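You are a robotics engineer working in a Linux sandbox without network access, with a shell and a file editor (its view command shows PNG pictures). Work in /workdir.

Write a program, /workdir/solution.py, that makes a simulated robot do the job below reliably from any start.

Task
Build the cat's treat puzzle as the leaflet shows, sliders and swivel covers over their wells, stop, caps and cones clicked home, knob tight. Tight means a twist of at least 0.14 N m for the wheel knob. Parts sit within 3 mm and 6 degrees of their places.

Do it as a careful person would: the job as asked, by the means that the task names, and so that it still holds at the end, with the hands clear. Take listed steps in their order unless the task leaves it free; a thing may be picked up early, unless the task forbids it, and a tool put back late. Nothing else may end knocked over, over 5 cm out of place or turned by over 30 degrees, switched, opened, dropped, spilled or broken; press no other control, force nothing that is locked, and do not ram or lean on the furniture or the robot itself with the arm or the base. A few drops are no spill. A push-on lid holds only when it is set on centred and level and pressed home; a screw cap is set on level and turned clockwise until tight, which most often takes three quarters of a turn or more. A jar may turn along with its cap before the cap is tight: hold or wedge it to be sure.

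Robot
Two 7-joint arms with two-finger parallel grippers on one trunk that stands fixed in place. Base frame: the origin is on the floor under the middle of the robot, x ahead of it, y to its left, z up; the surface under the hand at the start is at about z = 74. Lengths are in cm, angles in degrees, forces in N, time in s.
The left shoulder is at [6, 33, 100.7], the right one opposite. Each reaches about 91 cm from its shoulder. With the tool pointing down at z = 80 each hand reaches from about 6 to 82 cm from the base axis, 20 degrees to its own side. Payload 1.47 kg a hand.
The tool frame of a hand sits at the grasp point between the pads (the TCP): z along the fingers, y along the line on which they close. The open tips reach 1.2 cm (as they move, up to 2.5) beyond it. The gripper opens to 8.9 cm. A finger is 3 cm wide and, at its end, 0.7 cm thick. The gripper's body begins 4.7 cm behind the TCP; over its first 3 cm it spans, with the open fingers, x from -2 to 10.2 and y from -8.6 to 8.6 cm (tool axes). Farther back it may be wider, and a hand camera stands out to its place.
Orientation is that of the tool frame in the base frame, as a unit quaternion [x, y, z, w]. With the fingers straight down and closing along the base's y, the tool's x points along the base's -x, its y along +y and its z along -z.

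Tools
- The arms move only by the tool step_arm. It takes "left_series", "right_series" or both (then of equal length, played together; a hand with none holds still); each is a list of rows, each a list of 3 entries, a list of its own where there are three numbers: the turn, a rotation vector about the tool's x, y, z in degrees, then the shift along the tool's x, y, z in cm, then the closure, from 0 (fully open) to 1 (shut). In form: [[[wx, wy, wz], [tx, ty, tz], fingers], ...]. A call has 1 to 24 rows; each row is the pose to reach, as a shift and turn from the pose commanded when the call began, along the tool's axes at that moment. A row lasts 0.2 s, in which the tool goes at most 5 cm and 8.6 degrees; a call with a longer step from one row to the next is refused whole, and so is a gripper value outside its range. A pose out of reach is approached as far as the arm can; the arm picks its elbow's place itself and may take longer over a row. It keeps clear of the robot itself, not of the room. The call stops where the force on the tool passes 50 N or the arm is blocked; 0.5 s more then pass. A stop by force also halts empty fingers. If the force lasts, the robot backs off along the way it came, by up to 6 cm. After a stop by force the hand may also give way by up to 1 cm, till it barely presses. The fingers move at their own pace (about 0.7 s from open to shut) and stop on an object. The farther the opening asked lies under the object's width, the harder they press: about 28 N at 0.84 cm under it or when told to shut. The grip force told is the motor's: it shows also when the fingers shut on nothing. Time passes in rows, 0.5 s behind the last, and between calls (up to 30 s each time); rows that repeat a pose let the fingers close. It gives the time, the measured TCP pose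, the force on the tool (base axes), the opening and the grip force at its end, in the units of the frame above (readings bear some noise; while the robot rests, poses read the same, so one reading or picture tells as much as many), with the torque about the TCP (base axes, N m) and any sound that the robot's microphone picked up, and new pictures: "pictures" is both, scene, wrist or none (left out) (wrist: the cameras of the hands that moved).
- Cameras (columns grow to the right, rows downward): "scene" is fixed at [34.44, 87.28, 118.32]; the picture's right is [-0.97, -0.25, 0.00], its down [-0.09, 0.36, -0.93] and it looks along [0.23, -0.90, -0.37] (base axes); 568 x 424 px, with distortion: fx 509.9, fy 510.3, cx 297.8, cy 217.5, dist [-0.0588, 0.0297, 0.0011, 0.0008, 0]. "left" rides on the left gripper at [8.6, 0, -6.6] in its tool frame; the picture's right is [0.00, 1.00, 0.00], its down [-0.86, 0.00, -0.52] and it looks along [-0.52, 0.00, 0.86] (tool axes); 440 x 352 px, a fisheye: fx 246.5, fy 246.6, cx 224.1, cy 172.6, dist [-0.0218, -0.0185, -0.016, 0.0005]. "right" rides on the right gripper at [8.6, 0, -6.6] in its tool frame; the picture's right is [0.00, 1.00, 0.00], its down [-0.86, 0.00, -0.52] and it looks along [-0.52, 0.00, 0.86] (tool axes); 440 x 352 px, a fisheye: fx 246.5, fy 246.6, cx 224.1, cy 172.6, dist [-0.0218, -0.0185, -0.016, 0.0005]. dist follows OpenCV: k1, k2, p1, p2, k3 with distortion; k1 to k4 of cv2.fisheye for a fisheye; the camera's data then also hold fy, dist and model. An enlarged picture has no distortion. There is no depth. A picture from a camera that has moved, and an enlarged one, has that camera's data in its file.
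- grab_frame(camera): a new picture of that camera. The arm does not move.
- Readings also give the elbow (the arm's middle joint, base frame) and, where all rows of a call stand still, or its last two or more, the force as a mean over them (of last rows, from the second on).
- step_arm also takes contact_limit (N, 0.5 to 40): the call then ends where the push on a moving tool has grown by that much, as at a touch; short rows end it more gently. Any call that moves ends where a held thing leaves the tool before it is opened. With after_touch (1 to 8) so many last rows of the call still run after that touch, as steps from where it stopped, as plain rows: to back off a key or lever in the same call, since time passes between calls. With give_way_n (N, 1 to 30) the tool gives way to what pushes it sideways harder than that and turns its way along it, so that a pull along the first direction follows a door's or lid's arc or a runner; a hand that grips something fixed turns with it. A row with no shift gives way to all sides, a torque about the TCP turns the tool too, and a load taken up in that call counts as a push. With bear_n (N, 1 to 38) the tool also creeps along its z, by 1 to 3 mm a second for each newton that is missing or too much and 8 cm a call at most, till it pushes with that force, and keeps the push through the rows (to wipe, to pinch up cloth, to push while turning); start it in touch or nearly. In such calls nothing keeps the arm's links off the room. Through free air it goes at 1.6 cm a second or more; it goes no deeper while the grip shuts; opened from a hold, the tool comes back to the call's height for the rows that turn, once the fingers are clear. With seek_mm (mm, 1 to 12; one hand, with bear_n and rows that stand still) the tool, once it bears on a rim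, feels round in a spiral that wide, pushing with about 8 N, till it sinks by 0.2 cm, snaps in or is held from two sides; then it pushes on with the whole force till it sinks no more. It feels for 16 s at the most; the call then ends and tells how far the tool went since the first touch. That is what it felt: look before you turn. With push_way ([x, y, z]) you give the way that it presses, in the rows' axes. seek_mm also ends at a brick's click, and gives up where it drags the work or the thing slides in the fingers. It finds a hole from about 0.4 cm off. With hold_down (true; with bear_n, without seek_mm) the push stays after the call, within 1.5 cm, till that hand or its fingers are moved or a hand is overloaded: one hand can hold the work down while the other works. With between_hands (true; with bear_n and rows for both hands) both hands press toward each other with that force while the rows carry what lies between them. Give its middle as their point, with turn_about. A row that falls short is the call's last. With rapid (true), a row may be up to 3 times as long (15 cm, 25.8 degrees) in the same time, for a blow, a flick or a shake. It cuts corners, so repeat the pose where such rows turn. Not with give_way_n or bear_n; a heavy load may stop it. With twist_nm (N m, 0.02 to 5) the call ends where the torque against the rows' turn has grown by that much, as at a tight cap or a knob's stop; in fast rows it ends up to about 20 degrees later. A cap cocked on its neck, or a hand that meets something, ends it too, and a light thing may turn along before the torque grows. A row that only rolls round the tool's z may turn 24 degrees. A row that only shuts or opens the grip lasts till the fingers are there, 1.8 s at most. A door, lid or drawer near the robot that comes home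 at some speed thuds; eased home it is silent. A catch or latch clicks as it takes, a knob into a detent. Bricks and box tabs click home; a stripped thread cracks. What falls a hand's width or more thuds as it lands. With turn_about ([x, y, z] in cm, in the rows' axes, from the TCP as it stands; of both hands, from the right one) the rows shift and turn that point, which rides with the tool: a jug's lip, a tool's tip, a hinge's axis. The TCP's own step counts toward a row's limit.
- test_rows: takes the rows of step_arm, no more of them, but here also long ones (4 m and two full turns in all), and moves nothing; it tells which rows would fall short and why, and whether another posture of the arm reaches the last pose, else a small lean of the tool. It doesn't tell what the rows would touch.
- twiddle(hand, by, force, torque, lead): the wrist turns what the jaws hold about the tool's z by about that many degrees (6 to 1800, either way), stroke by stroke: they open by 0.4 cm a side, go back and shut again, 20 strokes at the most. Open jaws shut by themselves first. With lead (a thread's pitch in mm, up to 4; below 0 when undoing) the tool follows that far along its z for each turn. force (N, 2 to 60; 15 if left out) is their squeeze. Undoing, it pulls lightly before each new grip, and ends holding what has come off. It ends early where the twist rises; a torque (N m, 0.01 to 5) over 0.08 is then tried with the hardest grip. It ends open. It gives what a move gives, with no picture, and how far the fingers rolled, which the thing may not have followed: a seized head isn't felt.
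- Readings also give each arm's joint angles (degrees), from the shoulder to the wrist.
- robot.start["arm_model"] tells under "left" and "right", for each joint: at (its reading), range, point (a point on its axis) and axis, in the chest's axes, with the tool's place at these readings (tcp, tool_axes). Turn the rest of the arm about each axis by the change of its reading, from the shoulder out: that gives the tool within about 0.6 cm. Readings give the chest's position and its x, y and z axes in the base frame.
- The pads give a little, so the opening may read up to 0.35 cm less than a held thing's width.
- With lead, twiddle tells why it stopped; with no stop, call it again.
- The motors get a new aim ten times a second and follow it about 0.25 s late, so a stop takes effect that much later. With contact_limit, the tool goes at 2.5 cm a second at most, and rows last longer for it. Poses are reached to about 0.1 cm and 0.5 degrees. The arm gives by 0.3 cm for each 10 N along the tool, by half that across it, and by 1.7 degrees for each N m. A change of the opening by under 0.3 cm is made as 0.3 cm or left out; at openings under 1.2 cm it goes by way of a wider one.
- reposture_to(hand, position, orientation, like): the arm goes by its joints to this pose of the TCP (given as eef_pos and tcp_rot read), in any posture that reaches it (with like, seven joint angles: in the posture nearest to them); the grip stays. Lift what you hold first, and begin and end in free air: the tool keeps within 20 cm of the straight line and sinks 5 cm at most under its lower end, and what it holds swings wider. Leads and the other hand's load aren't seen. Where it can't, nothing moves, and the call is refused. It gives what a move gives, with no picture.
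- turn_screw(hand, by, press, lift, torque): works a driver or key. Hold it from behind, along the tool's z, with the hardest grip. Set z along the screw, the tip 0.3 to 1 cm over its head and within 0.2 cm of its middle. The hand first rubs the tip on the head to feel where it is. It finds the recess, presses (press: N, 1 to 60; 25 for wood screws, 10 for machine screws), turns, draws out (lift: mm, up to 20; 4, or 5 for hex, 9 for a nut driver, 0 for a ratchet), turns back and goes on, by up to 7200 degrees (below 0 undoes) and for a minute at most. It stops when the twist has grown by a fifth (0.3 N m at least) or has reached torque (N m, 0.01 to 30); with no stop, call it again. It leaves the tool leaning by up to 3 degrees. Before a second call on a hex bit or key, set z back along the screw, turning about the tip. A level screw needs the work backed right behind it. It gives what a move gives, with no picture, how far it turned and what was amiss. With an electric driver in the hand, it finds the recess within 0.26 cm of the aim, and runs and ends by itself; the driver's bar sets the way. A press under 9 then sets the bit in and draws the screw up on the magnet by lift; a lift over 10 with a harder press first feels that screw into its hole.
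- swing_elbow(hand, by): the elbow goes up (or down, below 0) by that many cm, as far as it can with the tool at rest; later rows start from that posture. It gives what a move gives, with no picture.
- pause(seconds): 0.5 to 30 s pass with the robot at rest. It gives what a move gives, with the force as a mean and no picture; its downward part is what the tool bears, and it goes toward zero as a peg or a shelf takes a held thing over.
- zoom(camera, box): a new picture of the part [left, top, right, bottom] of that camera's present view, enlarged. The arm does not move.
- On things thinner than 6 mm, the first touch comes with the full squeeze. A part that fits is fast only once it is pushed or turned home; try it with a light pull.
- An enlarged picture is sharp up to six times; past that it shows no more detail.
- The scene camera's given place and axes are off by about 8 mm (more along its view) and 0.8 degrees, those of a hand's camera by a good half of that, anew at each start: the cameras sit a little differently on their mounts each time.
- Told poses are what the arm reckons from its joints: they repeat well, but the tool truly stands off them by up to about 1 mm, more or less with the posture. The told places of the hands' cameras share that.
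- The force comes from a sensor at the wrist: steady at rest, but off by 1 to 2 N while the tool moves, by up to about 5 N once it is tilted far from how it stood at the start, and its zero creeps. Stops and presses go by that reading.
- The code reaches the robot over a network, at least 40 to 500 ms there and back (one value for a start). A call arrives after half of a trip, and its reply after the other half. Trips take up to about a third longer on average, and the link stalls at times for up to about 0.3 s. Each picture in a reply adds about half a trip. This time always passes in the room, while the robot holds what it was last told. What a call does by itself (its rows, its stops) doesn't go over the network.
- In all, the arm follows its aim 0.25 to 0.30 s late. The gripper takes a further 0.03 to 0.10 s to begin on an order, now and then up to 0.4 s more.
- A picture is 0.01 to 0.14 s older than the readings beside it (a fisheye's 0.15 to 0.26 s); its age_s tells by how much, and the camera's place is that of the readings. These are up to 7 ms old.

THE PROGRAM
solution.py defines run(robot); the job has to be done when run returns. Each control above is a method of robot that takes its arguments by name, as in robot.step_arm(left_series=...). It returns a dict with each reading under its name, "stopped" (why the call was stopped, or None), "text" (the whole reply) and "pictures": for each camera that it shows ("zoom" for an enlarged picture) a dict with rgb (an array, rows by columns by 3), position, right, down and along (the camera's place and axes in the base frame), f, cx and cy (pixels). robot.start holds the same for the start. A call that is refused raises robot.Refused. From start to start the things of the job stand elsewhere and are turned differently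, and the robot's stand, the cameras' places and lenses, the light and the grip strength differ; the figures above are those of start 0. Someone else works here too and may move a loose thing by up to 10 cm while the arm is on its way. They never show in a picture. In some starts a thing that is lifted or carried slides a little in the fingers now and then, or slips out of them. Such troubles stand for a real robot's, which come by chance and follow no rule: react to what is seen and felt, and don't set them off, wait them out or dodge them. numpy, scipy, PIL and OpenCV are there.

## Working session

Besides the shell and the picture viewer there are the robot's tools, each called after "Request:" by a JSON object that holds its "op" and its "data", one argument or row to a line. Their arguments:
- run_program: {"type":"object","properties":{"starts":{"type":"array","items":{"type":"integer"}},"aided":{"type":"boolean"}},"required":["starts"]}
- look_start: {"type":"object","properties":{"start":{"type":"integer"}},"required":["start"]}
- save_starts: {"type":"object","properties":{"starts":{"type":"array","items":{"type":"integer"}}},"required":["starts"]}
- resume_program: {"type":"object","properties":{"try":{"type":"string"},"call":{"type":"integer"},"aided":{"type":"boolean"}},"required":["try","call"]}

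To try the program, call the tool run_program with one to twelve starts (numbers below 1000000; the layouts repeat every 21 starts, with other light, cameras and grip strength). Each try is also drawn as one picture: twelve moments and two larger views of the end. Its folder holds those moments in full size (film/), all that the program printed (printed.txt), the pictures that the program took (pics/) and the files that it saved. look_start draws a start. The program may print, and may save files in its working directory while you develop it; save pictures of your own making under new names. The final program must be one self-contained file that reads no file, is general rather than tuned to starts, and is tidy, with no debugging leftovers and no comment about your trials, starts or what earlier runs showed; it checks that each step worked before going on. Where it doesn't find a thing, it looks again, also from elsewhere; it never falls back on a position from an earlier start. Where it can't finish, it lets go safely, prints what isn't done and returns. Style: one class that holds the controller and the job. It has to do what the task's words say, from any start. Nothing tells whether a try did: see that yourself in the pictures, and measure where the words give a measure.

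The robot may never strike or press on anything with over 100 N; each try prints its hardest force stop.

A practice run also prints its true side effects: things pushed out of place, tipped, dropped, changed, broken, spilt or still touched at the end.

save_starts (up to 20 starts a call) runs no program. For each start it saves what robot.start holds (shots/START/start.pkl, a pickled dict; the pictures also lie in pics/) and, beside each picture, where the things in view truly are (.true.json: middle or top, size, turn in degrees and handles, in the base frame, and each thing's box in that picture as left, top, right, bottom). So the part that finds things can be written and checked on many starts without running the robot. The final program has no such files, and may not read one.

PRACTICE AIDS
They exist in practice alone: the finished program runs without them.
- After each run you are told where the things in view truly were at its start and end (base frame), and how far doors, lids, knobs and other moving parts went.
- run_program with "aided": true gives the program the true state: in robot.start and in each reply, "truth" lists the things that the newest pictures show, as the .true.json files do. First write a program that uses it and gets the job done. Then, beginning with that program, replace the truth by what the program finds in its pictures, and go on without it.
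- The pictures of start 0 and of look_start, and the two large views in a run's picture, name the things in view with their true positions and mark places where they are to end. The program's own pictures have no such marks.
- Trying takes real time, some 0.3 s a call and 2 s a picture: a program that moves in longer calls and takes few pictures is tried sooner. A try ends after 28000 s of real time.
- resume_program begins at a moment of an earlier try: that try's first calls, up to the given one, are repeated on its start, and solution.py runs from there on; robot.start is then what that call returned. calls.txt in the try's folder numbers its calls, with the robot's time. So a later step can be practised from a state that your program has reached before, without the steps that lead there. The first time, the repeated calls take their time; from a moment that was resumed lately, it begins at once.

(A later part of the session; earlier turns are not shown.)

```bash
cd /workdir; cat dev/find.py
```

```text
# ---------------------------------------------------------------- finding things on the table

CELL = 0.4
GRID = np.stack(np.meshgrid(np.arange(16, 108, CELL), np.arange(-72, 80, CELL), indexing="ij"), -1)


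def look_up(chart, points):
    """A chart's values under the points; a chart covers GRID, in cells of any size."""
    size = np.array(chart.shape[:2])
    index = (((np.asarray(points)[..., :2] - GRID[0, 0]) / CELL + 0.5) * size / GRID.shape[:2]).astype(int).clip(0, size - 1)
    return chart[index[..., 0], index[..., 1]]


def disc(radius, cell=CELL):
    reach = int(np.ceil(radius / cell))
    return (np.hypot(*np.mgrid[-reach:reach + 1, -reach:reach + 1]) * cell <= radius).astype(np.uint8)


def silhouette(view, shape, pose):
    mask = np.zeros(view.size[::-1], np.uint8)
    for solid in shape.solids:
        cv2.fillConvexPoly(mask, cv2.convexHull(project(view, apply(pose, solid)).clip(-4000, 4000).astype(np.int32)), 1)
    return mask


def from_above(view, image, z):
    """The picture laid on the level plane at height z, and how well each cell is seen (0 to 1)."""
    points = np.dstack([GRID, np.full(GRID.shape[:2], z)])
    pixels = project(view, points)
    hand = cv2.dilate(silhouette(view, view.hand, view.tool), np.ones((21, 21), np.uint8))
    rays = view.camera[:3, 3] - points
    steepness = rays[..., 2] / norm(rays, axis=2)
    return sample(image, pixels), in_picture(view, pixels) * (sample(hand, pixels) == 0) * (steepness > 0.55) * steepness ** 2


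def find_board(views):
    """The board's pose, from the place and turn at which its edges match the views best."""
    field = weight = 0
    for view in views:
        lab, seen = from_above(view, view.lab, TABLE_Z + BOARD_HEIGHT + 0.3)
        field, weight = field + seen * edge_field(lab, view.grain), weight + seen
    size = [fft.next_fast_len(n) for n in GRID.shape[:2]]
    spectrum = fft.fft2((field / (weight + 0.2)).astype(np.complex64), size)
    level = BOARD.sharp & (np.abs(BOARD.tangents[:, 2]) < 0.1) & (BOARD.points[:, 2] > -0.1) & (BOARD.points[:, 2] < 1)
    level &= (BOARD.left[:, 2] > 0.9) | (BOARD.right[:, 2] > 0.9)
    guesses = []
    for yaw in range(0, 360, 3):
        points, tangents = (v[level] @ rot("z", yaw).T for v in (BOARD.points, BOARD.tangents))
        template = np.zeros(size, np.complex64)
        np.add.at(template, tuple(np.round(points[:, :2] / CELL).astype(int).T), (tangents[:, 0] - 1j * tangents[:, 1]) ** 2)
        scores = fft.ifft2(spectrum * fft.fft2(template).conj()).real[:GRID.shape[0], :GRID.shape[1]]
        scores = cv2.GaussianBlur(scores, (0, 0), 1)
        guesses.append((scores.max(), *GRID[np.unravel_index(scores.argmax(), scores.shape)], yaw))
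    _, x, y, yaw = max(guesses)
    return flat(x, y, TABLE_Z + BOARD_HEIGHT, yaw)


def table_colour(views):
    shots = [from_above(view, view.rgb, TABLE_Z) for view in views]
    colours = np.vstack([rgb[seen > 0] for rgb, seen in shots])
    return np.median(colours[colours[:, 0] > 1.35 * colours[:, 2]], axis=0)


def tint(rgb, table):
    """log(red / green), log(blue / green) and log(green) of colours, less those of the table."""
    logs = np.log((rgb + 0.02) / (table + 0.02))
    return logs[..., [0, 2, 1]] - logs[..., [1]] * [1, 1, 0]


def colour_of(tints):
    """The index of the nearest of the named colours."""
    return np.stack([norm(tints[..., :2] - colour, axis=-1) for colour in COLOURS.values()]).argmin(0)


def has_colour(own, ground, name):
    """Whether a tint is the named colour; glare and shade may have changed its strength, but not its hue."""
    seen, wanted = (complex(*np.subtract(colour, COLOURS["grey"])) for colour in (own[:2], COLOURS.get(name, (0, 0))))
    if name in ("grey", "black"):
        return abs(seen) < 0.4 and (name == "grey" or own[2] < ground[2] - 0.3)
    return abs(seen / wanted) > 0.35 and abs(np.angle(seen / wanted, deg=True)) < 28


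def table_charts(views, z, dimmest=-0.9):
    """The cells that some view shows as bare wood, and those that some view shows as white."""
    bare, pale = np.zeros((2, *GRID.shape[:2]), np.uint8)
    for view in views:
        rgb, seen = from_above(view, view.rgb, z)
        tints = tint(rgb, view.table)
        labels, brightness = colour_of(tints), tints[..., 2]
        bare |= cv2.morphologyEx(np.uint8((labels == 0) & (brightness > dimmest) & (seen > 0)), cv2.MORPH_OPEN, disc(0.6))
        pale |= (labels == 1) & (brightness > -0.5) & (seen > 0)
    _, patches, sizes, _ = cv2.connectedComponentsWithStats(bare)
    return np.uint8(patches == 1 + sizes[1:, cv2.CC_STAT_AREA].argmax()), pale


def filled(bare):
    """A chart of the bare table with the holes closed that small things leave in it."""
    return cv2.morphologyEx(np.pad(bare, 20), cv2.MORPH_CLOSE, disc(6))[20:-20, 20:-20]


def stranger_heights(bare, pale, known):
    """Safe heights for what is neither table nor kit: small things, white leaflets that lean back, and tall things."""
    inside = np.maximum.accumulate(bare, 0) & np.maximum.accumulate(bare, 1)
    strange = cv2.morphologyEx(inside & (1 - bare) & (1 - known), cv2.MORPH_OPEN, disc(0.8))
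    _, patches, sizes, _ = cv2.connectedComponentsWithStats(strange)
    large = np.uint8(strange & (sizes[patches, cv2.CC_STAT_AREA] * CELL ** 2 > 40))
    large = cv2.morphologyEx(large, cv2.MORPH_CLOSE, disc(2))
    white = cv2.blur(np.float32(pale & large), (15, 15)) > 0.5 * cv2.blur(np.float32(large), (15, 15))
    depth = np.zeros(bare.shape)
    for row in range(1, len(depth)):
        depth[row] = (depth[row - 1] + CELL) * large[row]
    heights = np.maximum(np.where(white, np.minimum(2.7 * depth, 30), 25.0 * large), 4.5 * (strange & (1 - large)))
    return np.float32(heights).repeat(2, 0).repeat(2, 1)


def spots(views, kinds, z):
    """For each kind, the places where a patch of its colour and size stands out, the likeliest first."""
    shares, weight = dict.fromkeys([*COLOURS, "black"], 0), 0.02
    for view in views:
        rgb, seen = from_above(view, view.rgb, z + 1)
        tints = tint(rgb, view.table)
        labels, level = colour_of(tints), np.uint8((tints[..., 2] * 50 + 180).clip(0, 255))
        for index, name in enumerate(COLOURS):
            shares[name] += seen * (labels == index)
        shares["black"] += seen * (labels <= 1) * ((cv2.medianBlur(level, 15) - np.float32(level)) / 20 - 0.5).clip(0, 1)
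        weight += seen
    found = {}
    for kind in kinds:
        inner, gap, outer = disc(kind.patch), disc(kind.shape.radius + 0.5), disc(kind.shape.radius + 2)
        inside, near, far = (cv2.filter2D(shares[kind.colour] / weight, -1, k.astype(float)) for k in (inner, gap, outer))
        contrast = cv2.GaussianBlur(inside / inner.sum() - 1.5 * (far - near) / (outer.sum() - gap.sum()), (0, 0), 1.5)
        peaks = (contrast == cv2.dilate(contrast, disc(kind.patch + 1))) & (contrast > 0.12)
        found[kind.name] = np.insert(GRID[peaks][np.argsort(-contrast[peaks])], 2, z + 1, axis=1)
    return found


def colour_match(view, kind, pose, blockers=()):
    """How well the part's outline holds one patch of the part's colour (0 to 1)."""
    inside = silhouette(view, kind.shape, pose)
    reach = 2 * int(0.8 * pixels_per_cm(view, pose[:3, 3])) + 1
    near = cv2.dilate(inside, np.ones((reach, reach), np.uint8))
    for shape, where in [(view.hand, view.tool), *blockers]:
        near &= 1 - silhouette(view, shape, where)
    tints, inside = tint(view.rgb[near > 0], view.table), inside[near > 0] > 0
    if min(inside.sum(), (~inside).sum()) < 10:
        return 0.0
    own, ground = np.median(tints[inside], axis=0), np.median(tints[~inside], axis=0)
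    if not has_colour(own, ground, kind.colour):
        return 0.0
    scale = [1, 1, 1 if kind.colour == "black" else 0.2]
    patch = norm((tints - own) * scale, axis=1) < norm((tints - ground) * scale, axis=1)
    return (patch & inside).sum() / (patch | inside).sum()


def refit(view, shape, pose, sigma, turns, axes=np.eye(3), blockers=(), enough=0.88):
    """Fit a shape from where it is expected; if its edges are not all there, also from these turns and from shifted places."""
    best = fit([view], shape, pose, sigma, axes=axes, blockers=blockers)
    for turn in [] if best.share > enough else [(0, 0, 0), *turns]:
        start = nudged(pose, np.r_[0, 0, 0, np.radians(turn)], axes)
        _, start = best_shift(view, shape, start, 2.5 * max(sigma[:3]), blockers, keep_height=sigma[2] < 0.5 * sigma[0])
        result = fit([view], shape, start, sigma, axes=axes, blockers=blockers)
        best = result if result.share > best.share + 0.03 else best
    return best


def examine(view, kind, point, ground, rests, blockers=()):
    """The pose of a part that shows near a point and has one of the resting poses on the height `ground`, with a score from 0 to 1."""
    eye, guesses = view.camera[:3, 3], []
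    for rest in rests:
        x, y, _ = eye + (point - eye) * (ground + apply(rest, kind.shape.centre)[2] - eye[2]) / (point[2] - eye[2])
        for yaw in np.arange(0, max(kind.period, 1) if is_upright(rest) else 360, 12):
            guesses.append(best_shift(view, kind.shape, flat(x, y, ground, yaw) @ rest, 1.5, blockers))
    sigma = (0.4, 0.4, 0.08, 0.5, 0.5, 15)
    results = [fit([view], kind.shape, pose, sigma, (0.5, *FINE), blockers=blockers) for _, pose in sorted(guesses, key=lambda guess: -guess[0])[:4]]
    best = max(results, key=lambda result: result.share * (0.1 + colour_match(view, kind, result.pose, blockers)))
    best = refit(view, kind.shape, best.pose, sigma, [(0, 0, -6), (0, 0, 6)], blockers=blockers)
    return Record(kind=kind, pose=best.pose, score=np.sqrt(best.share * colour_match(view, kind, best.pose, blockers)) * (best.seen > 8))


def colour_patch(view, kind, point, others):
    """The largest patch of a part's colour round a point, and the pixels that the hand and the `others` leave free."""
    free = np.ones(view.size[::-1], np.uint8)
    for shape, pose in [(view.hand, view.tool), *others]:
        free &= 1 - cv2.dilate(silhouette(view, shape, pose), disc(0.12 * pixels_per_cm(view, point), 1))
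    near = free & cv2.circle(0 * free, np.int32(project(view, point)).tolist(), int((kind.shape.radius + 3) * pixels_per_cm(view, point)), 1, -1)
    tints = tint(view.rgb, view.table)
    labels, (_, blue, light) = colour_of(tints), np.median(tints[near > 0], axis=0)
    if kind.colour == "black":
        own = (labels <= 1) & (tints[..., 2] < light - 0.6)
    else:
        own = (labels == list(COLOURS).index(kind.colour)) & ((kind.colour != "grey") | (tints[..., 1] > blue + 0.04))
    _, patches, sizes, _ = cv2.connectedComponentsWithStats(cv2.medianBlur(near & own, 3))
    return np.uint8(patches == 1 + np.r_[sizes[1:, cv2.CC_STAT_AREA], 0].argmax()), free


def examine_tumbled(views, kind, point, others):
    """The pose of a part that lies any way round near a point, from the outline of its colour in the views, with a score from 0 to 1."""
    shape, patches = kind.shape, [colour_patch(view, kind, point, others) for view in views]
    if min(patch.sum() for patch, _ in patches) < 30:
        return Record(kind=kind, pose=rigid(point), score=0.0)
    middles = [np.argwhere(patch).mean(0)[::-1] for patch, _ in patches]
    middle = least_squares(lambda p: np.concatenate([p - point, *(project(view, p) - pixel for view, pixel in zip(views, middles))]), point).x

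    def overlap(pose):
        outlines = [silhouette(view, shape, pose) & free for view, (_, free) in zip(views, patches)]
        return np.mean([cv2.countNonZero(outline & patch) / cv2.countNonZero(outline | patch) for outline, (patch, _) in zip(outlines, patches)])

    turns = [rot("ZXZ", (yaw, tilt, spin)) for tilt, spin in product(range(0, 181, 15), range(0, max(kind.period, 1), 20))
             for yaw in np.linspace(0, 360, 1 + int(22 * np.sin(np.radians(tilt))), endpoint=False)]
    guesses = sorted((rigid(middle - turn @ shape.points.mean(0), turn) for turn in turns), key=overlap)[-24:]
    results = [fit(views, shape, pose, (0.6, 0.6, 0.6, 15, 15, 15), COARSE[1:]) for pose in guesses]
    best = max(results, key=lambda result: result.share * overlap(result.pose))
    pose = best.pose @ flat(0, 0, 0, 0 if kind.period else -spin_of(best.pose))
    return Record(kind=kind, pose=pose, score=np.sqrt(best.share * overlap(pose)))


def shows_hole(view, kind, pose):
    """Whether the upper end of a standing drum is darker within the radius of its hole than round it."""
    radii = 0.7 * kind.hole, (kind.hole + kind.widths[0] / 2) / 2
    inner, outer = (sample(view.rgb, project(view, apply(pose, circle(0, 0, kind.height, radius)))[None])[0].sum(1) for radius in radii)
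    return np.median(inner / (outer + 0.01)) < 0.7


def sight_board(view, board, depths):
    """The board as one view shows it, when the camera may be off along its view by any of `depths`."""
    guesses = sorted((best_shift(view, BOARD, raised(board, depth), 2.0) for depth in depths), key=lambda guess: -guess[0])
    poses = [fit([view], BOARD, pose, (2, 2, 2, 0.2, 0.2, 3), (0.45, 0.3, 0.2)).pose for _, pose in guesses[:2]]
    return max((fit([view], BOARD, pose, (2, 2, 2, 3, 3, 3)) for pose in poses), key=lambda result: result.share)


def solve_mount(views, board, board_z):
    """The camera's true place on the tool, from views of the board: (mount, board's pose, number of views that agree)."""
    arm_play = np.diag(np.r_[[0.04] * 3, np.radians([0.1] * 3)] ** 2)
    mount, agreeing = np.eye(4), 0
    for depths in (np.arange(-2.4, 2.5, 0.6), (-0.4, 0, 0.4), (0,)):
        seen = [(view.tool, sight_board(remounted(view, mount), board, depths)) for view in views]
        seen = [(tool, result.pose, np.linalg.cholesky(inv(inv(result.firmness + np.eye(6)) + arm_play)).T)
                for tool, result in seen if result.share > 0.4 and result.seen > 300]
        if not seen:
            break

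        def unpack(x):
            return nudged(rigid(CAMERA), x[:6]) @ rigid(-CAMERA), nudged(board, np.r_[x[6:9], 0, 0, x[9]])

        def errors(x):
            change, pose = unpack(x)
            misses = [weight @ difference(tool @ change @ inv(tool) @ shown, pose) for tool, shown, weight in seen]
            return np.concatenate([*misses, x[:3] / 0.8, x[3:6] / 0.015, [(pose[2, 3] - board_z) / 0.02]])

        result = least_squares(errors, least_squares(errors, np.zeros(10), loss="soft_l1").x, loss="cauchy", f_scale=2)
        change, board = unpack(result.x)
        mount, agreeing = change @ mount, (norm(result.fun[:6 * len(seen)].reshape(-1, 6), axis=1) < 5).sum()
    return mount, board, agreeing
```

```bash
cd /workdir; cat dev/plan.py
```

```text
# ---------------------------------------------------------------- room and reach

FINE_CELL, FINE_SIZE = CELL / 2, 2 * np.array(GRID.shape[:2])
WRIST_BACK, WRIST_OFFSET, UPPER_ARM, FOREARM, ARM_LENGTH = 24.7, 7.6, 29.8, 35.1, 63.7
APPROACH_GAP, RELEASE_GAP = 1.4, 0.8


def paint(chart, shape, pose):
    """Raise a fine chart of heights to the tops of a shape's solids."""
    for solid in shape.solids:
        points = apply(pose, solid)
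        corners = ((points[:, :2] - GRID[0, 0] + CELL / 2) / FINE_CELL - 0.5)[:, ::-1]
        mask = cv2.fillConvexPoly(np.zeros(chart.shape, np.uint8), cv2.convexHull(np.int32(corners * 16)), 1, shift=4)
        chart[mask > 0] = chart[mask > 0].clip(points[:, 2].max(), None)
    return chart


def make_room(heights):
    """Charts of heights with margins for the fingers, for the hand's body and for the wrist."""
    coarse = cv2.dilate(heights, np.ones((2, 2), np.uint8))[1::2, 1::2]
    return Record(heights=heights, near=cv2.dilate(heights, disc(0.25, FINE_CELL)),
                  far=cv2.dilate(coarse, disc(1.3)), wide=cv2.dilate(coarse, disc(6)))


def surface(xs, ys, zs, step):
    """Points on the faces of a box."""
    axes = [np.linspace(low, high, 1 + int(np.ceil(abs(high - low) / step))) for low, high in (xs, ys, zs)]
    points = box(*axes)
    return points[((points == points.min(0)) | (points == points.max(0))).any(1)]


@lru_cache(maxsize=None)
def hand_points(gap):
    """Points on the fingers and points on the rest of the hand."""
    tip, half = tip_depth(gap), gap / 2
    fingers = np.vstack([surface((-1.5, 1.5), (half, half + 0.73), (tip - 2.4, tip), 0.6),
                         surface((-0.9, 0.9), (half + 1.0, half + 1.38), (tip - 2.4, tip - 1.17), 0.6),
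                         surface((-1.6, 1.6), (half, half + 2.0), (tip - 4.4, tip - 3.0), 0.8)])
    links = surface((-1.9, 1.9), (half + 0.5, half + 4.2), (-6.5, tip - 5.4), 1.7)
    body = [surface((-3.8, 3.8), (-5.5, 5.5), (-16, -5.2), 2.2), surface((6.5, 10.2), (-3, 3), (-11, -4.7), 2),
            surface((-6.3, -3.8), (-3, 3), (-13.5, -9.5), 2), links, links * [1, -1, 1]]
    return np.vstack([fingers, fingers * [1, -1, 1]]), np.vstack(body)


def wrist_of(tools, shoulder):
    """Where the arm's wrist joint lies: it is set off from the tool's axis toward the arm."""
    axis = tools[..., :3, 2]
    behind = tools[..., :3, 3] - WRIST_BACK * axis
    inward = (shoulder - behind) * [1, 1, 0]
    inward = inward - axis * (inward * axis).sum(-1, keepdims=True)
    return behind + WRIST_OFFSET * inward / (norm(inward, axis=-1, keepdims=True) + 1e-9)


def stretch_of(tool, shoulder):
    return norm(wrist_of(tool, shoulder) - shoulder)


def clearance(room, tool, gap, shoulder):
    """How far the hand could sink before it comes too near to anything."""
    fingers, body = (apply(tool, points) for points in hand_points(round(gap, 1)))
    wrist = wrist_of(tool, shoulder)
    return min((fingers[:, 2] - look_up(room.near, fingers)).min() - 0.08, (body[:, 2] - look_up(room.far, body)).min() - 0.7,
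               wrist[2] - look_up(room.wide, wrist) - 7)


def strain(tools, shoulder):
    """How awkward tool poses are for the arm; infinite where it does not get there."""
    wrist = wrist_of(tools, shoulder)
    reach = wrist - shoulder
    stretch = norm(reach, axis=-1)
    at_wrist = np.arccos(((stretch ** 2 + FOREARM ** 2 - UPPER_ARM ** 2) / (2 * stretch * FOREARM)).clip(-1, 1))
    forearm = np.degrees(np.arcsin(reach[..., 2] / stretch) - at_wrist) + 77
    out = tools[..., :3, 3] - shoulder
    bearing = np.arctan2(out[..., 1], out[..., 0])
    twist = np.abs(wrap(np.degrees(np.arctan2(tools[..., 1, 1], tools[..., 0, 1]) - bearing) + 90))
    lean = np.degrees(np.arccos(-tools[..., 2, 2].clip(-1, 1)))
    outward = tools[..., 0, 2] * np.cos(bearing) + tools[..., 1, 2] * np.sin(bearing)
    cost = (twist / 100) ** 2 + lean / 15 + (stretch - 59).clip(0) ** 2 / 8 + (30 - stretch).clip(0) / 5
    bend = forearm - np.degrees(np.arctan2(outward, -tools[..., 2, 2]))
    cost += ((28 - bend).clip(0) / 10) ** 2 + (bend - 85).clip(0) / 10 + np.sin(np.radians(lean)) - outward
    cost += (np.abs(wrist[..., 1]) - 50).clip(0) / 2
    return np.where((stretch < ARM_LENGTH) & (stretch > 20) & (twist < 140), cost, np.inf)


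def tip_pose(point, heading, pitch, gap, inset=0.375):
    """The tool's pose with the lowest edge of its finger tips at the point's height, and the tips over the point."""
    turn = hand_turn(heading, pitch)
    along = (inset - 1.5) * np.clip(pitch / 45, -1, 1)
    rise = (1.5 - abs(along)) * abs(np.sin(np.radians(pitch)))
    return rigid(point + UP * rise - turn @ [along, 0, tip_depth(gap)], turn)


def middle_of(part):
    return apply(part.pose, part.kind.shape.centre)


def settled(kind, pose):
    """The pose on a level ground, over the origin, in which a part rests with the same side up."""
    hinge = np.cross(UP, pose[:3, 2])
    tilt = 0 if is_upright(pose) else 90 if tilt_of(pose) < 142 else 180
    turn = Rotation.from_rotvec(hinge / (norm(hinge) + 1e-9) * np.radians(tilt - tilt_of(pose)))
    return grounded(kind.shape, turn.as_matrix() @ pose[:3, :3])


def pad_overlap(kind, hold, width):
    """Over what length the pads bear on a drum's wall."""
    along = apply(inv(hold), np.linspace((0, 0, 0), (0, 0, kind.wall), 30))
    return kind.wall * np.mean((np.abs(along[:, 0]) < 1.5) & (np.abs(along[:, 2] - tip_depth(width) + 1.5) < 1.5))


def holds(kind, pose, end):
    """Ways to hold a part that is to rest as in `end` afterwards.

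    Each has the tool's pose in the part's frame, the width between the fingers, a cost, and the height
    from which the part has to fall at the end because the finger tips stand out under it.
    """
    up = end[2, :3]
    if is_upright(pose) and is_upright(end):
        frame, point = np.eye(4), UP * kind.floor
        ways = [(turn, kind.widths[turn // 90 % len(kind.widths)]) for turn in range(0, 360, 15 if len(kind.widths) == 1 else 90)]
    else:
        frame, point = inv(pose), np.r_[apply(pose, kind.shape.centre)[:2], apply(pose, kind.shape.corners)[:, 2].min() + 0.2]
        ways = [(azimuth(pose[:3, 0]) + turn, kind.widths[0]) for turn in (90, 270)]
    if pose[2, :3] @ up > 0.78:
        if abs(up[2]) < 0.5:
            ways += [(heading + 90, kind.height) for heading, _ in ways]
        stances = [(pitch, 0) for pitch in range(0, 51, 10)] + list(product((0, 10), (-0.95, 0.95)))
        return [Record(tool=frame @ tip_pose(point + rot("z", heading)[:, 0] * aside, heading, pitch, width), width=width, cost=5 * abs(aside), fall=0)
                for (heading, width), (pitch, aside) in product(ways, stances)]
    result = []
    for (heading, width), pitch in product(ways, (-35, -30, 55, 60)):
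        tool = frame @ tip_pose(point, heading, pitch, width)
        spare = (apply(tool, box((-1.5, 1.5), (0,), (tip_depth(width),))) @ up).min() - (kind.shape.corners @ up).min() - 0.15
        tries = [Record(tool=rigid(-up * (spare + fall)) @ tool, width=width, cost=3 * fall, fall=fall) for fall in (0, 0.2, 0.4, 0.6)]
        result += [hold for hold in tries if tool[:3, 2] @ up < -0.4 and pad_overlap(kind, hold.tool, width) > 0.42][:1]
    return result
```

```bash
cd /workdir; sed -n 1,460p dev/job.py
```

```text
class PuzzleBuilder:
    """The controller and the job. A step that meets with trouble raises RuntimeError and is begun anew."""

    def __init__(self, robot):
        self.robot = robot
        self.state = dict(robot.start)
        self.closure = {hand: 0.0 for hand in HANDS}
        self.shoulder = {hand: np.array(self.state["chest position"]) + robot.start["arm_model"][hand]["point"][1] for hand in HANDS}
        self.mount = {hand: np.eye(4) for hand in HANDS}
        self.lens = {hand: make_view(robot.start["pictures"][hand], self.tool(hand), FULL_GAP, np.eye(4)) for hand in HANDS}
        self.wood = {hand: table_colour([self.lens[hand]]) for hand in HANDS}
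        self.table_z = TABLE_Z
        self.board = None  # its pose
        self.bare = None  # chart of the table top
        self.strangers = None  # chart of the heights of all that is not part of the kit
        self.loose = []  # parts with their poses in the base frame
        self.fitted = []  # parts with their poses on the board
        self.held = None  # the part in a hand, with its pose in the tool's frame
        self.missing = None  # a part that is not where it was last known to be
        self.ghosts = []  # supposed parts that a close look did not bear out
        self.aim = None  # the hand at work and the pose that it last made for
        self.bad_aims = []  # those of this step that led to trouble
        self.clicked = False

    # ------------------------------------------------------------ moving

    def call(self, name, **arguments):
        reply = getattr(self.robot, name)(**arguments)
        self.state.update(reply)
        self.clicked |= any("snap" in line or "click" in line for line in reply["text"].splitlines() if "heard" in line)
        return reply

    def force(self, hand):
        return np.array(self.state[hand + "_contact_force"])

    def torque(self, hand, point):
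        """The torque on the tool about a point (N m)."""
        return self.state[hand + "_torque"] + np.cross(self.tool(hand)[:3, 3] - point, self.force(hand)) / 100

    def tool(self, hand):
        return rigid(self.state[hand + "_eef_pos"], Rotation.from_quat(self.state[hand + "_tcp_rot"]).as_matrix())

    def gap(self, hand):
        return float(np.clip(self.state[hand + "_finger_gap"], 0, FULL_GAP))

    def nearest_hand(self, point):
        return min(HANDS, key=lambda hand: norm(point - self.shoulder[hand]))

    def bearing(self, hand, point):
        return azimuth(np.asarray(point)[:2] - self.shoulder[hand][:2])

    def between(self, hand, start, end, step=4.6, turn=8.0):
        """Evenly spaced poses up to `end`, turning the way round that keeps the wrist off its limit."""
        bearings = [self.bearing(hand, pose[:3, 3]) for pose in (start, end)]
        headings = [bearing + wrap(heading_of(pose) - bearing) for bearing, pose in zip(bearings, (start, end))]
        first, last = (Rotation.from_matrix(rot("z", -heading) @ pose[:3, :3]) for heading, pose in zip(headings, (start, end)))
        lean, swing, shift = (first.inv() * last).as_rotvec(), headings[1] - headings[0], end[:3, 3] - start[:3, 3]
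        count = max(1, int(np.ceil(max(norm(shift) / step, np.hypot(swing, np.degrees(norm(lean))) / turn))))
        return [rigid(start[:3, 3] + shift * t, rot("z", headings[0] + swing * t) @ (first * Rotation.from_rotvec(lean * t)).as_matrix())
                for t in np.arange(1, count + 1) / count]

    def rows(self, hand, origin, poses):
        steps = [inv(origin) @ pose for pose in poses]
        return [[Rotation.from_matrix(step[:3, :3]).as_rotvec(degrees=True).tolist(), step[:3, 3].tolist(), self.closure[hand]] for step in steps]

    def play(self, hand, poses, **options):
        """Go through the poses, one a row, until they end or something stops the arm; give why it stopped, if it did."""
        origin = self.tool(hand)
        for first in range(0, len(poses), 24):
            batch = poses[first:first + 24]
            stopped = self.call("step_arm", **{hand + "_series": self.rows(hand, origin, batch)}, **options)["stopped"]
            if stopped:
                return stopped
            origin = batch[-1]
        return None

    def path(self, hand, targets, step=4.6, settle=1):
        poses = [pose for start, end in zip((self.tool(hand), *targets), targets) for pose in self.between(hand, start, end, step)]
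        return poses + poses[-1:] * settle

    def move(self, hand, *targets, step=4.6, settle=1, **options):
        return self.play(hand, self.path(hand, targets, step, settle), **options)

    def sweep(self, hand, *targets):
        """Make a long move in legs; an elbow that swings out sideways, toward the room, is brought up again after each."""
        poses, shoulder = self.path(hand, targets), self.shoulder[hand]
        while poses:
            leg = list(takewhile(lambda pose: pose[:3, 2] @ poses[0][:3, 2] > 0.95, poses))
            stopped, poses = self.move(hand, *leg, settle=0), poses[len(leg):]
            if stopped:
                return stopped
            sideways = rot("z", self.bearing(hand, wrist_of(self.tool(hand), shoulder)))[:, 1]
            if abs((self.state[hand + "_elbow"] - shoulder) @ sideways) > 10:
                self.call("swing_elbow", hand=hand, by=20)
        return None

    def shift(self, hand, way, **options):
        return self.move(hand, rigid(way) @ self.tool(hand), settle=0, **options)

    def swing(self, hand, point, degrees, way, **options):
        """Turn the tool about the upright line through a point while it shifts."""
        count = 1 + int(max(abs(degrees) / 7.5, norm(way) / 0.5))
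        return self.play(hand, [rigid(way * t) @ swung(self.tool(hand), point, degrees * t) for t in np.arange(1, count + 1) / count], **options)

    def set_gap(self, hand, gap, rows=3):
        self.closure[hand] = float(np.clip(1 - gap / FULL_GAP, 0, 1))
        if rows:
            self.play(hand, [self.tool(hand)] * rows)

    def over_everything(self, hand, room, waypoints):
        """The way along the waypoints, lifted just enough to keep the hand and what it holds clear, and its greatest lift."""
        gap = max(self.gap(hand), FULL_GAP * (1 - self.closure[hand]))
        poses = waypoints[:1] + [pose for ends in zip(waypoints, waypoints[1:]) for pose in self.between(hand, *ends, 1.5, 4)]
        lifts = np.array([-clearance(room, pose, gap, self.shoulder[hand]) for pose in poses]).clip(0)
        if self.held:
            points = np.array([apply(pose @ self.held.pose, self.held.kind.shape.points[::3]) for pose in poses])
            lifts = np.maximum(lifts, (look_up(room.near, points) - points[..., 2]).max(1))
        apart = np.abs(np.subtract.outer(*[np.arange(len(poses))] * 2))
        lifts = (lifts - 1.2 * (apart - 1).clip(0)).max(1)
        kept = sorted({*range(0, len(poses), 2), len(poses) - 1})
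        return [raised(poses[i], lifts[i]) for i in kept if i or lifts[0] > 0], lifts.max()

    def cross_to(self, hand, target):
        """Go to a pose over everything that lies in the way, or round it if it is tall; tell whether the tool got there."""
        room, start = self.room(), self.tool(hand)
        room.near = np.maximum(room.far + 0.9, self.table_z + 3.2)
        way, lift = self.over_everything(hand, room, [start, target])
        if lift > 8:
            inner = [rigid((self.shoulder[hand] - pose[:3, 3]) * [0.2, 0.2, 0]) @ pose for pose in (start, target)]
            detour, lower_lift = self.over_everything(hand, room, [start, *inner, target])
            way = detour if lower_lift < lift - 2 else way
        stopped = self.sweep(hand, *way, target)
        if stopped:
            raise RuntimeError(f"the {hand} arm was {stopped}")
        return norm(self.tool(hand)[:3, 3] - target[:3, 3]) < 0.5 and angle_between(self.tool(hand), target) < 2

    def travel(self, hand, target):
        """Go to a pose with the other arm parked; an arm that has wound itself up starts afresh from its own parking place."""
        self.aim = Record(hand=hand, tool=target)
        self.park(HANDS[hand == "left"])
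        _, _, upper_roll, _, fore_roll, wrist_bend, _ = self.state[hand + "_joint angles"]
        if not self.held and (wrist_bend < 5 or abs(fore_roll) > 75 or abs(upper_roll) > 70):
            self.park(hand)
        if not self.cross_to(hand, target):
            self.park(hand)
            if not self.cross_to(hand, target):
                raise RuntimeError(f"the {hand} arm does not get there")

    def park(self, hand):
        """Bring a hand high up to its own side, with the elbow up."""
        tool, spot = self.tool(hand), rigid((36, 40 * SIDE[hand], self.table_z + 34), hand_turn(0, 0))
        if norm(tool[:3, 3] - spot[:3, 3]) < 1:
            return
        if self.strangers is not None:
            inward = (self.shoulder[hand] - tool[:3, 3]) * [1, 1, 0]
            pull = inward * max(0, 1 - 60 / norm(inward))
            clear = raised(tool, max(0, self.table_z + 13 - tool[2, 3]))
            self.sweep(hand, clear, rigid(pull + UP * max(0, self.table_z + 24 - clear[2, 3])) @ clear, spot)
        for out, up, heading in product((0, 10), (0, 8), (0, 60, -60)):
            with suppress(self.robot.Refused):
                self.call("reposture_to", hand=hand, position=(spot[:3, 3] + (out, 0, up)).tolist(),
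                          orientation=Rotation.from_matrix(hand_turn(heading, 0)).as_quat().tolist(), like=[0, -10, 0, 125, 0, 60, 0])
                break
        if norm(self.tool(hand)[:3, 3] - spot[:3, 3]) > 1:
            self.move(hand, spot)

    # ------------------------------------------------------------ looking

    def view(self, hand, picture):
        tool = self.tool(hand)
        view = make_view({**picture, "position": apply(tool, CAMERA)}, tool, self.gap(hand), self.mount[hand])
        view.table = self.wood[hand]
        return view

    def wide_view(self, hand):
        return self.view(hand, self.call("grab_frame", camera=hand)["pictures"][hand])

    def close_view(self, hand, point, radius):
        """An enlarged picture of the ball of that radius round the point."""
        lens, tool = self.lens[hand], self.tool(hand)
        lens = remounted(Record(**{**vars(lens), "tool": tool, "told": tool @ inv(lens.tool) @ lens.told}), self.mount[hand])
        half = np.clip(radius * pixels_per_cm(lens, point), 37, 170)
        middle = project(lens, point).clip(half, lens.size - 1 - half)
        corners = [int(c) for c in np.r_[middle - half, middle + half]]
        return self.view(hand, self.call("zoom", camera=hand, box=corners)["pictures"]["zoom"])

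    def camera_pose(self, hand, point, twist, pitch):
        """The tool's pose that puts the camera at the point, or as near to it as the arm reaches."""
        point = np.array(point, float)
        inward = (self.shoulder[hand] - point) * [1, 1, 0]
        turn = hand_turn(self.bearing(hand, point) + twist, pitch)
        poses = [rigid(point + inward * share - turn @ CAMERA, turn) for share in np.arange(0, 0.5, 0.02)]
        return next((pose for pose in poses if stretch_of(pose, self.shoulder[hand]) < 61), poses[-1])

    def overview(self):
        """Views of the whole table from both hands."""
        views = {}
        for hand in HANDS:
            self.park(HANDS[hand == "left"])
            self.set_gap(hand, 0, rows=0)
            views[hand] = []
            stations = [(47, 34, 8), (60, 46, 25), (78, 31, 31), (70, 3, 25) if hand == "left" else (48, 4, 8)]
            for x, y, pitch in stations:
                tool = self.tool(hand)
                target = self.camera_pose(hand, (x, y * SIDE[hand], self.table_z + 39), 0, pitch)
                self.move(hand, raised(tool, max(0, self.table_z + 24 - tool[2, 3])), target, settle=2)
                views[hand].append(self.wide_view(hand))
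            self.wood[hand] = table_colour(views[hand])
            for view in views[hand]:
                view.table = self.wood[hand]
        return views

    def touch_table(self, hand):
        """Feel the table's height with the shut finger tips, at a bare place."""
        free = cv2.erode(self.bare, disc(5)) > 0
        x, y = GRID[free][norm(GRID[free] - (48, 26 * SIDE[hand]), axis=1).argmin()]
        over = tip_pose((x, y, self.table_z + 2), self.bearing(hand, (x, y)), 0, 0)
        self.move(hand, raised(over, 14), over)
        if self.move(hand, raised(over, -4), step=0.25, settle=0, contact_limit=3):
            height = self.tool(hand)[2, 3] - tip_depth(0)
        else:
            height = self.table_z
        self.move(hand, raised(over, 16))
        return height

    def calibrate(self, hand, views):
        """Find how the hand's camera sits on its mount, from views of the board at several angles."""
        board_z = self.touch_table(hand) + BOARD_HEIGHT
        for _ in range(3):
            for twist, pitch in ((-75, 25), (-20, 5), (20, 15), (75, 25)):
                self.move(hand, self.camera_pose(hand, self.board[:3, 3] + UP * 26, twist, pitch), settle=2)
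                views = views + [self.wide_view(hand)]
            mount, board, agreeing = solve_mount(views, self.board, board_z)
            if agreeing >= max(3, len(views) - 3):
                self.mount[hand], self.board = mount, board
                return board_z - BOARD_HEIGHT
            self.board, views = find_board(views[-2:]), []
        raise RuntimeError(f"the {hand} camera does not show the board well enough")

    def survey(self, sought=None):
        """Look over the whole table: the board, the loose parts and what else stands there."""
        views = self.overview()
        every = views["left"] + views["right"]
        self.board = raised(find_board(every), self.table_z - TABLE_Z)
        if self.strangers is None:
            self.bare, _ = table_charts(every, self.table_z)
            heights = []
            for hand in HANDS[::-1]:
                self.park(HANDS[hand == "left"])
                heights.append(self.calibrate(hand, views[hand]))
            self.table_z = np.mean(heights)
            every = [remounted(view, self.mount[hand]) for hand in HANDS for view in views[hand]]
        self.take_stock(every, sought)

    def under_board(self):
        return np.uint8(paint(np.zeros(FINE_SIZE), BOARD, self.board)[::2, ::2] > 0)

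    def take_stock(self, views, sought):
        """Chart the table anew; parts of the kind that is `sought` may have tumbled."""
        self.board = fit(views, BOARD, self.board, (1, 1, 0.02, 0.01, 0.01, 2), COARSE, blockers=self.blockers()).pose
        bare, pale = table_charts(views, self.table_z)
        self.bare = filled(bare | cv2.dilate(self.under_board(), disc(1.5)))
        found = spots(views, KINDS.values(), self.table_z)
        free = self.bare & (1 - self.under_board())
        self.loose = []
        self.add_parts([part for name, points in found.items()
                        for part in self.sight(views, KINDS[name], points[look_up(free, points) > 0], tumbled=False)])
        if sought:
            self.seek(views, sought, self.bare)
        known = paint(np.zeros(FINE_SIZE), BOARD, self.board)
        for part in self.loose:
            paint(known, part.kind.shape, part.pose)
        self.strangers = self.table_z + stranger_heights(bare, pale, cv2.dilate(np.uint8(known[::2, ::2] > 0), disc(2)))

    def make_out(self, view, kind, point, tumbled, reach=1.5):
        """The pose of a loose part that shows near a point; one that has `tumbled` may lie any way, also on the board."""
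        blockers = [(BOARD, self.board), *self.blockers()]
        best = examine(view, kind, point, self.table_z, kind.rests if tumbled else kind.usual, reach, blockers)
        by_board = (np.abs(apply(inv(self.board), point)[:2]) < np.add(BOARD_HALF, 2 + reach)).all()
        tries = [(self.board[2, 3], True), (self.board[2, 3] + 0.4, False)] * bool(by_board) + [(self.table_z + 0.4, False)]
        for ground, level in tries if tumbled else []:
            if best.score < 0.8:
                other = examine(view, kind, point, ground, kind.rests + kind.leans * (not level), reach, blockers, level)
                best = other if other.score > best.score + 0.06 * (not level) else best
        return Record(kind=kind, pose=best.pose, score=best.score)

    def sight(self, views, kind, points, tumbled, reach=1.5):
        """What the two nearest views show of a part of this kind at each of the first few points."""
        parts = []
        for point in points[:kind.count + 3]:
            near = sorted((view for view in views if not blocked(view, point[None], grow=0.3)[0]), key=lambda view: norm(view.camera[:3, 3] - point))
            parts += [self.make_out(view, kind, point, tumbled, reach) for view in near[:2]]
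        return parts

    def known_parts(self):
        return self.loose + [Record(kind=part.kind, pose=self.board @ part.pose) for part in self.fitted]

    def add_parts(self, parts, enough=0.5):
        """Take the likeliest of the parts seen for real ones, as long as the kit has more of their kind."""
        for part in sorted(parts, key=lambda part: -part.score):
            known = self.known_parts()
            rivals = [other for other in known if other.kind.colour == part.kind.colour or other.pose[2, 3] < self.board[2, 3] - 0.3]
            rivals += [ghost for ghost in self.ghosts if ghost.kind is part.kind]
            is_new = all(norm(middle_of(part) - middle_of(other)) > 1.7 for other in rivals)
            if part.score > enough and is_new and sum(other.kind is part.kind for other in known) < part.kind.count:
                self.loose.append(part)

    def is_short_of(self, kind):
        return sum(part.kind is kind for part in self.loose + self.fitted) < kind.count

    def seek(self, views, kind, where, near=None):
        """Find the parts of a kind that are not accounted for, however they lie; one may be `near` a point."""
        on_board = self.under_board()
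        taken = [middle_of(part) for part in self.known_parts() if part.kind.colour == kind.colour]
        for ground, chart in ((self.table_z, where & (1 - on_board)), (self.board[2, 3], where & on_board)):
            points = [point for point in spots(views, [kind], ground)[kind.name]
                      if look_up(chart, point) and all(norm((point - other)[:2]) > 1.3 for other in taken)]
            if self.is_short_of(kind):
                self.add_parts(self.sight(views, kind, points, tumbled=True), enough=0.66)
        if near is not None and self.is_short_of(kind):
            self.add_parts(self.sight(views, kind, [np.r_[near[:2], self.board[2, 3] + 1]], tumbled=True, reach=5), enough=0.6)

    def look_down(self, points, twists):
        """Wide views from high over the points."""
        hand, views = self.nearest_hand(points[0]), []
        self.set_gap(hand, 0, rows=0)
        for point, twist in zip(points, twists):
            pose = self.camera_pose(hand, (np.clip(point[0], 42, 72), point[1], self.table_z + 27), twist, 20)
            self.travel(hand, raised(pose, max(0, 2 - clearance(self.room(), pose, 0, self.shoulder[hand]))))
            views.append(self.wide_view(hand))
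        return views

    def look_round(self, kind, point):
        """Look for a missing part near a point, from two sides, and chart the table round it anew if it is there."""
        views, count = self.look_down([point, point], (-40, 40)), len(self.loose)
        bare, _ = table_charts(views, self.table_z, dimmest=-1.5)
        self.seek(views, kind, (self.bare | filled(bare)) & (norm(GRID - point[:2], axis=2) < 25), near=point)
        for part in self.loose[count:]:
            distance = norm(GRID - middle_of(part)[:2], axis=2)
            free = (distance < 8) & (bare > 0) | (distance < kind.shape.radius + 1.5)
            self.strangers[free.repeat(2, 0).repeat(2, 1)] = self.table_z

    def look_over_board(self):
        """Find the board anew from above, and give the views of its two halves."""
        views = self.look_down([apply(self.board, (x, 0, 0)) for x in (-7, 7)], (0, 0))
        results = [fit(views, BOARD, guess, (1, 1, 0.02, 0.01, 0.01, 3), COARSE) for guess in (self.board, raised(find_board(views), self.table_z - TABLE_Z))]
        best = max(results, key=lambda result: result.share * result.seen)
        if best.share > 0.35:
            self.board = best.pose
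        else:
            self.survey()
        return views

    def blockers(self, hand=None, without=None):
        """The parts that may hide the board's edges."""
        parts = [(part.kind.shape, self.board @ part.pose) for part in self.fitted if part is not without]
        return parts + ([(self.held.kind.shape, self.held_pose())] if self.held and hand else [])

    def see_board(self, hand, *views):
        """Place the board anew, as it may have been pushed a little; the first view is a wide one."""
        def from_guess(guess):
            self.board = flat(*guess[:2, 3], self.table_z + BOARD_HEIGHT, azimuth(guess[:3, 0]))
            return fit(views, BOARD, self.board, (0.5, 0.5, 0.08, 0.1, 0.1, 2), blockers=self.blockers(hand))

        before = self.board
        best = from_guess(before)
        if best.share < 0.6:
            guesses = [best_shift(views[0], BOARD, before, 2.5, self.blockers(hand))[1], find_board(views[:1])]
            guesses = [fit(views[:1], BOARD, guess, (1, 1, 0.02, 0.01, 0.01, 3), COARSE).pose for guess in guesses]
            best = max([best, *map(from_guess, guesses)], key=lambda result: result.share)
        if best.share < 0.42 or norm((best.pose - before)[:2, 3]) > 3:
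            self.board = before
            raise RuntimeError("the board is not where it was")
        self.board = best.pose

    def see_held(self, below=0.0):
        """Measure how the held part really sits in the fingers, from a close view that also shows what lies below it."""
        hand, shape, expected = self.held.hand, self.held.kind.shape, self.held_pose()
        view = self.close_view(hand, apply(expected, shape.centre) - UP * below / 2, shape.radius + 1.5)
        turns = [(0, 0, -6), (0, 0, 6), (0, -8, 0), (0, 8, 0)]
        best = refit(view, shape, expected, (0.3, 0.1, 0.2, 1, 3, 3), turns, view.tool[:3, :3], enough=0.8)
        if best.share < 0.35:
            raise RuntimeError(f"the {self.held.kind.name} does not sit in the fingers as it should")
        self.held.pose = inv(view.tool) @ best.pose
        return view

    # ------------------------------------------------------------ planning

    def room(self, without=None):
        heights = paint(self.strangers.copy(), BOARD, self.board)
        for shape, pose in self.blockers(without=without) + [(part.kind.shape, part.pose) for part in self.loose if part is not without]:
            paint(heights, shape, pose)
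        return make_room(heights)

    def effort(self, hand, tools):
        """The arm's strain at tool poses, with a surcharge for a change of hands and near poses that led to trouble."""
        cost = strain(tools, self.shoulder[hand]) + 0.3 * bool(self.aim and self.aim.hand != hand)
        for aim in self.bad_aims:
            apart = norm((tools - aim.tool)[..., :2, 3], axis=-1) ** 2 / 60 + ((tools - aim.tool)[..., :3, :3] ** 2).sum((-1, -2)) / 0.3
            cost = cost + 4 * np.exp(-apart) * (aim.hand == hand)
        return cost

    def transfer(self, kind, pose, ends, room):
        """The easiest way for one hand to take a part from its pose to one of the ends (each a list of poses), or None."""
        ways, ends = holds(kind, pose, ends[0][0]), np.array(ends)
        if not ways:
            return None
        tools = np.array([way.tool for way in ways])
        blind = {"slider": np.abs(tools[:, 0, 1]), "stop": np.abs(tools[:, 0, 1]), "cover": (1 - tools[:, 1, 0]) / 2}
        own = np.array([way.cost for way in ways]) + 0.8 * blind.get(kind.form, 0)
        costs = np.array([(self.effort(hand, pose @ tools) + own)[:, None] + 1.3 * self.effort(hand, ends @ tools[:, None, None]).max(2)
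                          for hand in HANDS])
        can_take = {}
        for index in np.argsort(costs, axis=None)[:np.isfinite(costs).sum()]:
            side, number, end = np.unravel_index(index, costs.shape)
            way, shoulder = ways[number], self.shoulder[HANDS[side]]
            if (side, number) not in can_take:
                can_take[side, number] = clearance(room, pose @ way.tool, way.width + APPROACH_GAP, shoulder) > 0
            passed = (raised(place, way.fall) @ way.tool for place in ends[end])
            if can_take[side, number] and all(clearance(room, tool, way.width + RELEASE_GAP, shoulder) > 0 for tool in passed):
                return Record(cost=costs[side, number, end], hand=HANDS[side], hold=way.tool, width=way.width,
                              start=pose, end=raised(ends[end][0], way.fall), final=False)
        return None

    def free_spots(self, room, *poses):
        """Bare places on the table, the handiest first for a part that comes from and goes to these poses."""
        free = (cv2.dilate(room.far, disc(3.5)) < self.table_z + 0.5) & (cv2.erode(self.bare, disc(5)) > 0)
        places = GRID[::10, ::10][free[::10, ::10]]
        cost = 0
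        for pose in poses:
            efforts = []
            for shoulder in self.shoulder.values():
                out = norm(places - shoulder[:2], axis=1)
                efforts.append((out - 54).clip(0) / 2 + (42 - out).clip(0) / 2 + max(0, norm(pose[:2, 3] - shoulder[:2]) - 72))
            cost = cost + np.min(efforts, axis=0) + norm(places - pose[:2, 3], axis=1) / 10
        return [flat(x, y, self.table_z) for x, y in places[np.argsort(cost)]]

    def goals(self, step):
        """The poses in which a part may go in, each with those that it then passes."""
        passed = {"slider": [flat(BAY_X, TRACK_Y, 0), step.pose], "knob": [step.pose @ flat(0, 0, 0, turn) for turn in (0, -22, 22)]}
        return [[self.board @ pose @ flat(0, 0, 0, turn) for pose in passed.get(step.kind.form, [step.pose])]
                for turn in np.arange(0, 360, step.kind.period or 15)]

    def route(self, part, step):
        """The next move for a part: to the board if a hand can, else to a place and pose from where it goes on."""
        kind, room, goals = part.kind, self.room(without=part), self.goals(step)
        plan = is_upright(part.pose) and self.transfer(kind, part.pose, goals, room)
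        if plan:
            plan.final = True
            return plan

        def turned(spot, tilt):
            return [[spot @ flat(0, 0, 0, turn) @ resting(kind.shape, tilt)] for turn in range(0, 360, 15)]

        places, plans, head_down = self.free_spots(room, part.pose, goals[0][0]), [], tilt_of(part.pose) > 142
        for spot in [] if head_down else places[:24]:
            first = self.transfer(kind, part.pose, turned(spot, 0), room)
            second = first and self.transfer(kind, first.end, goals, room)
```

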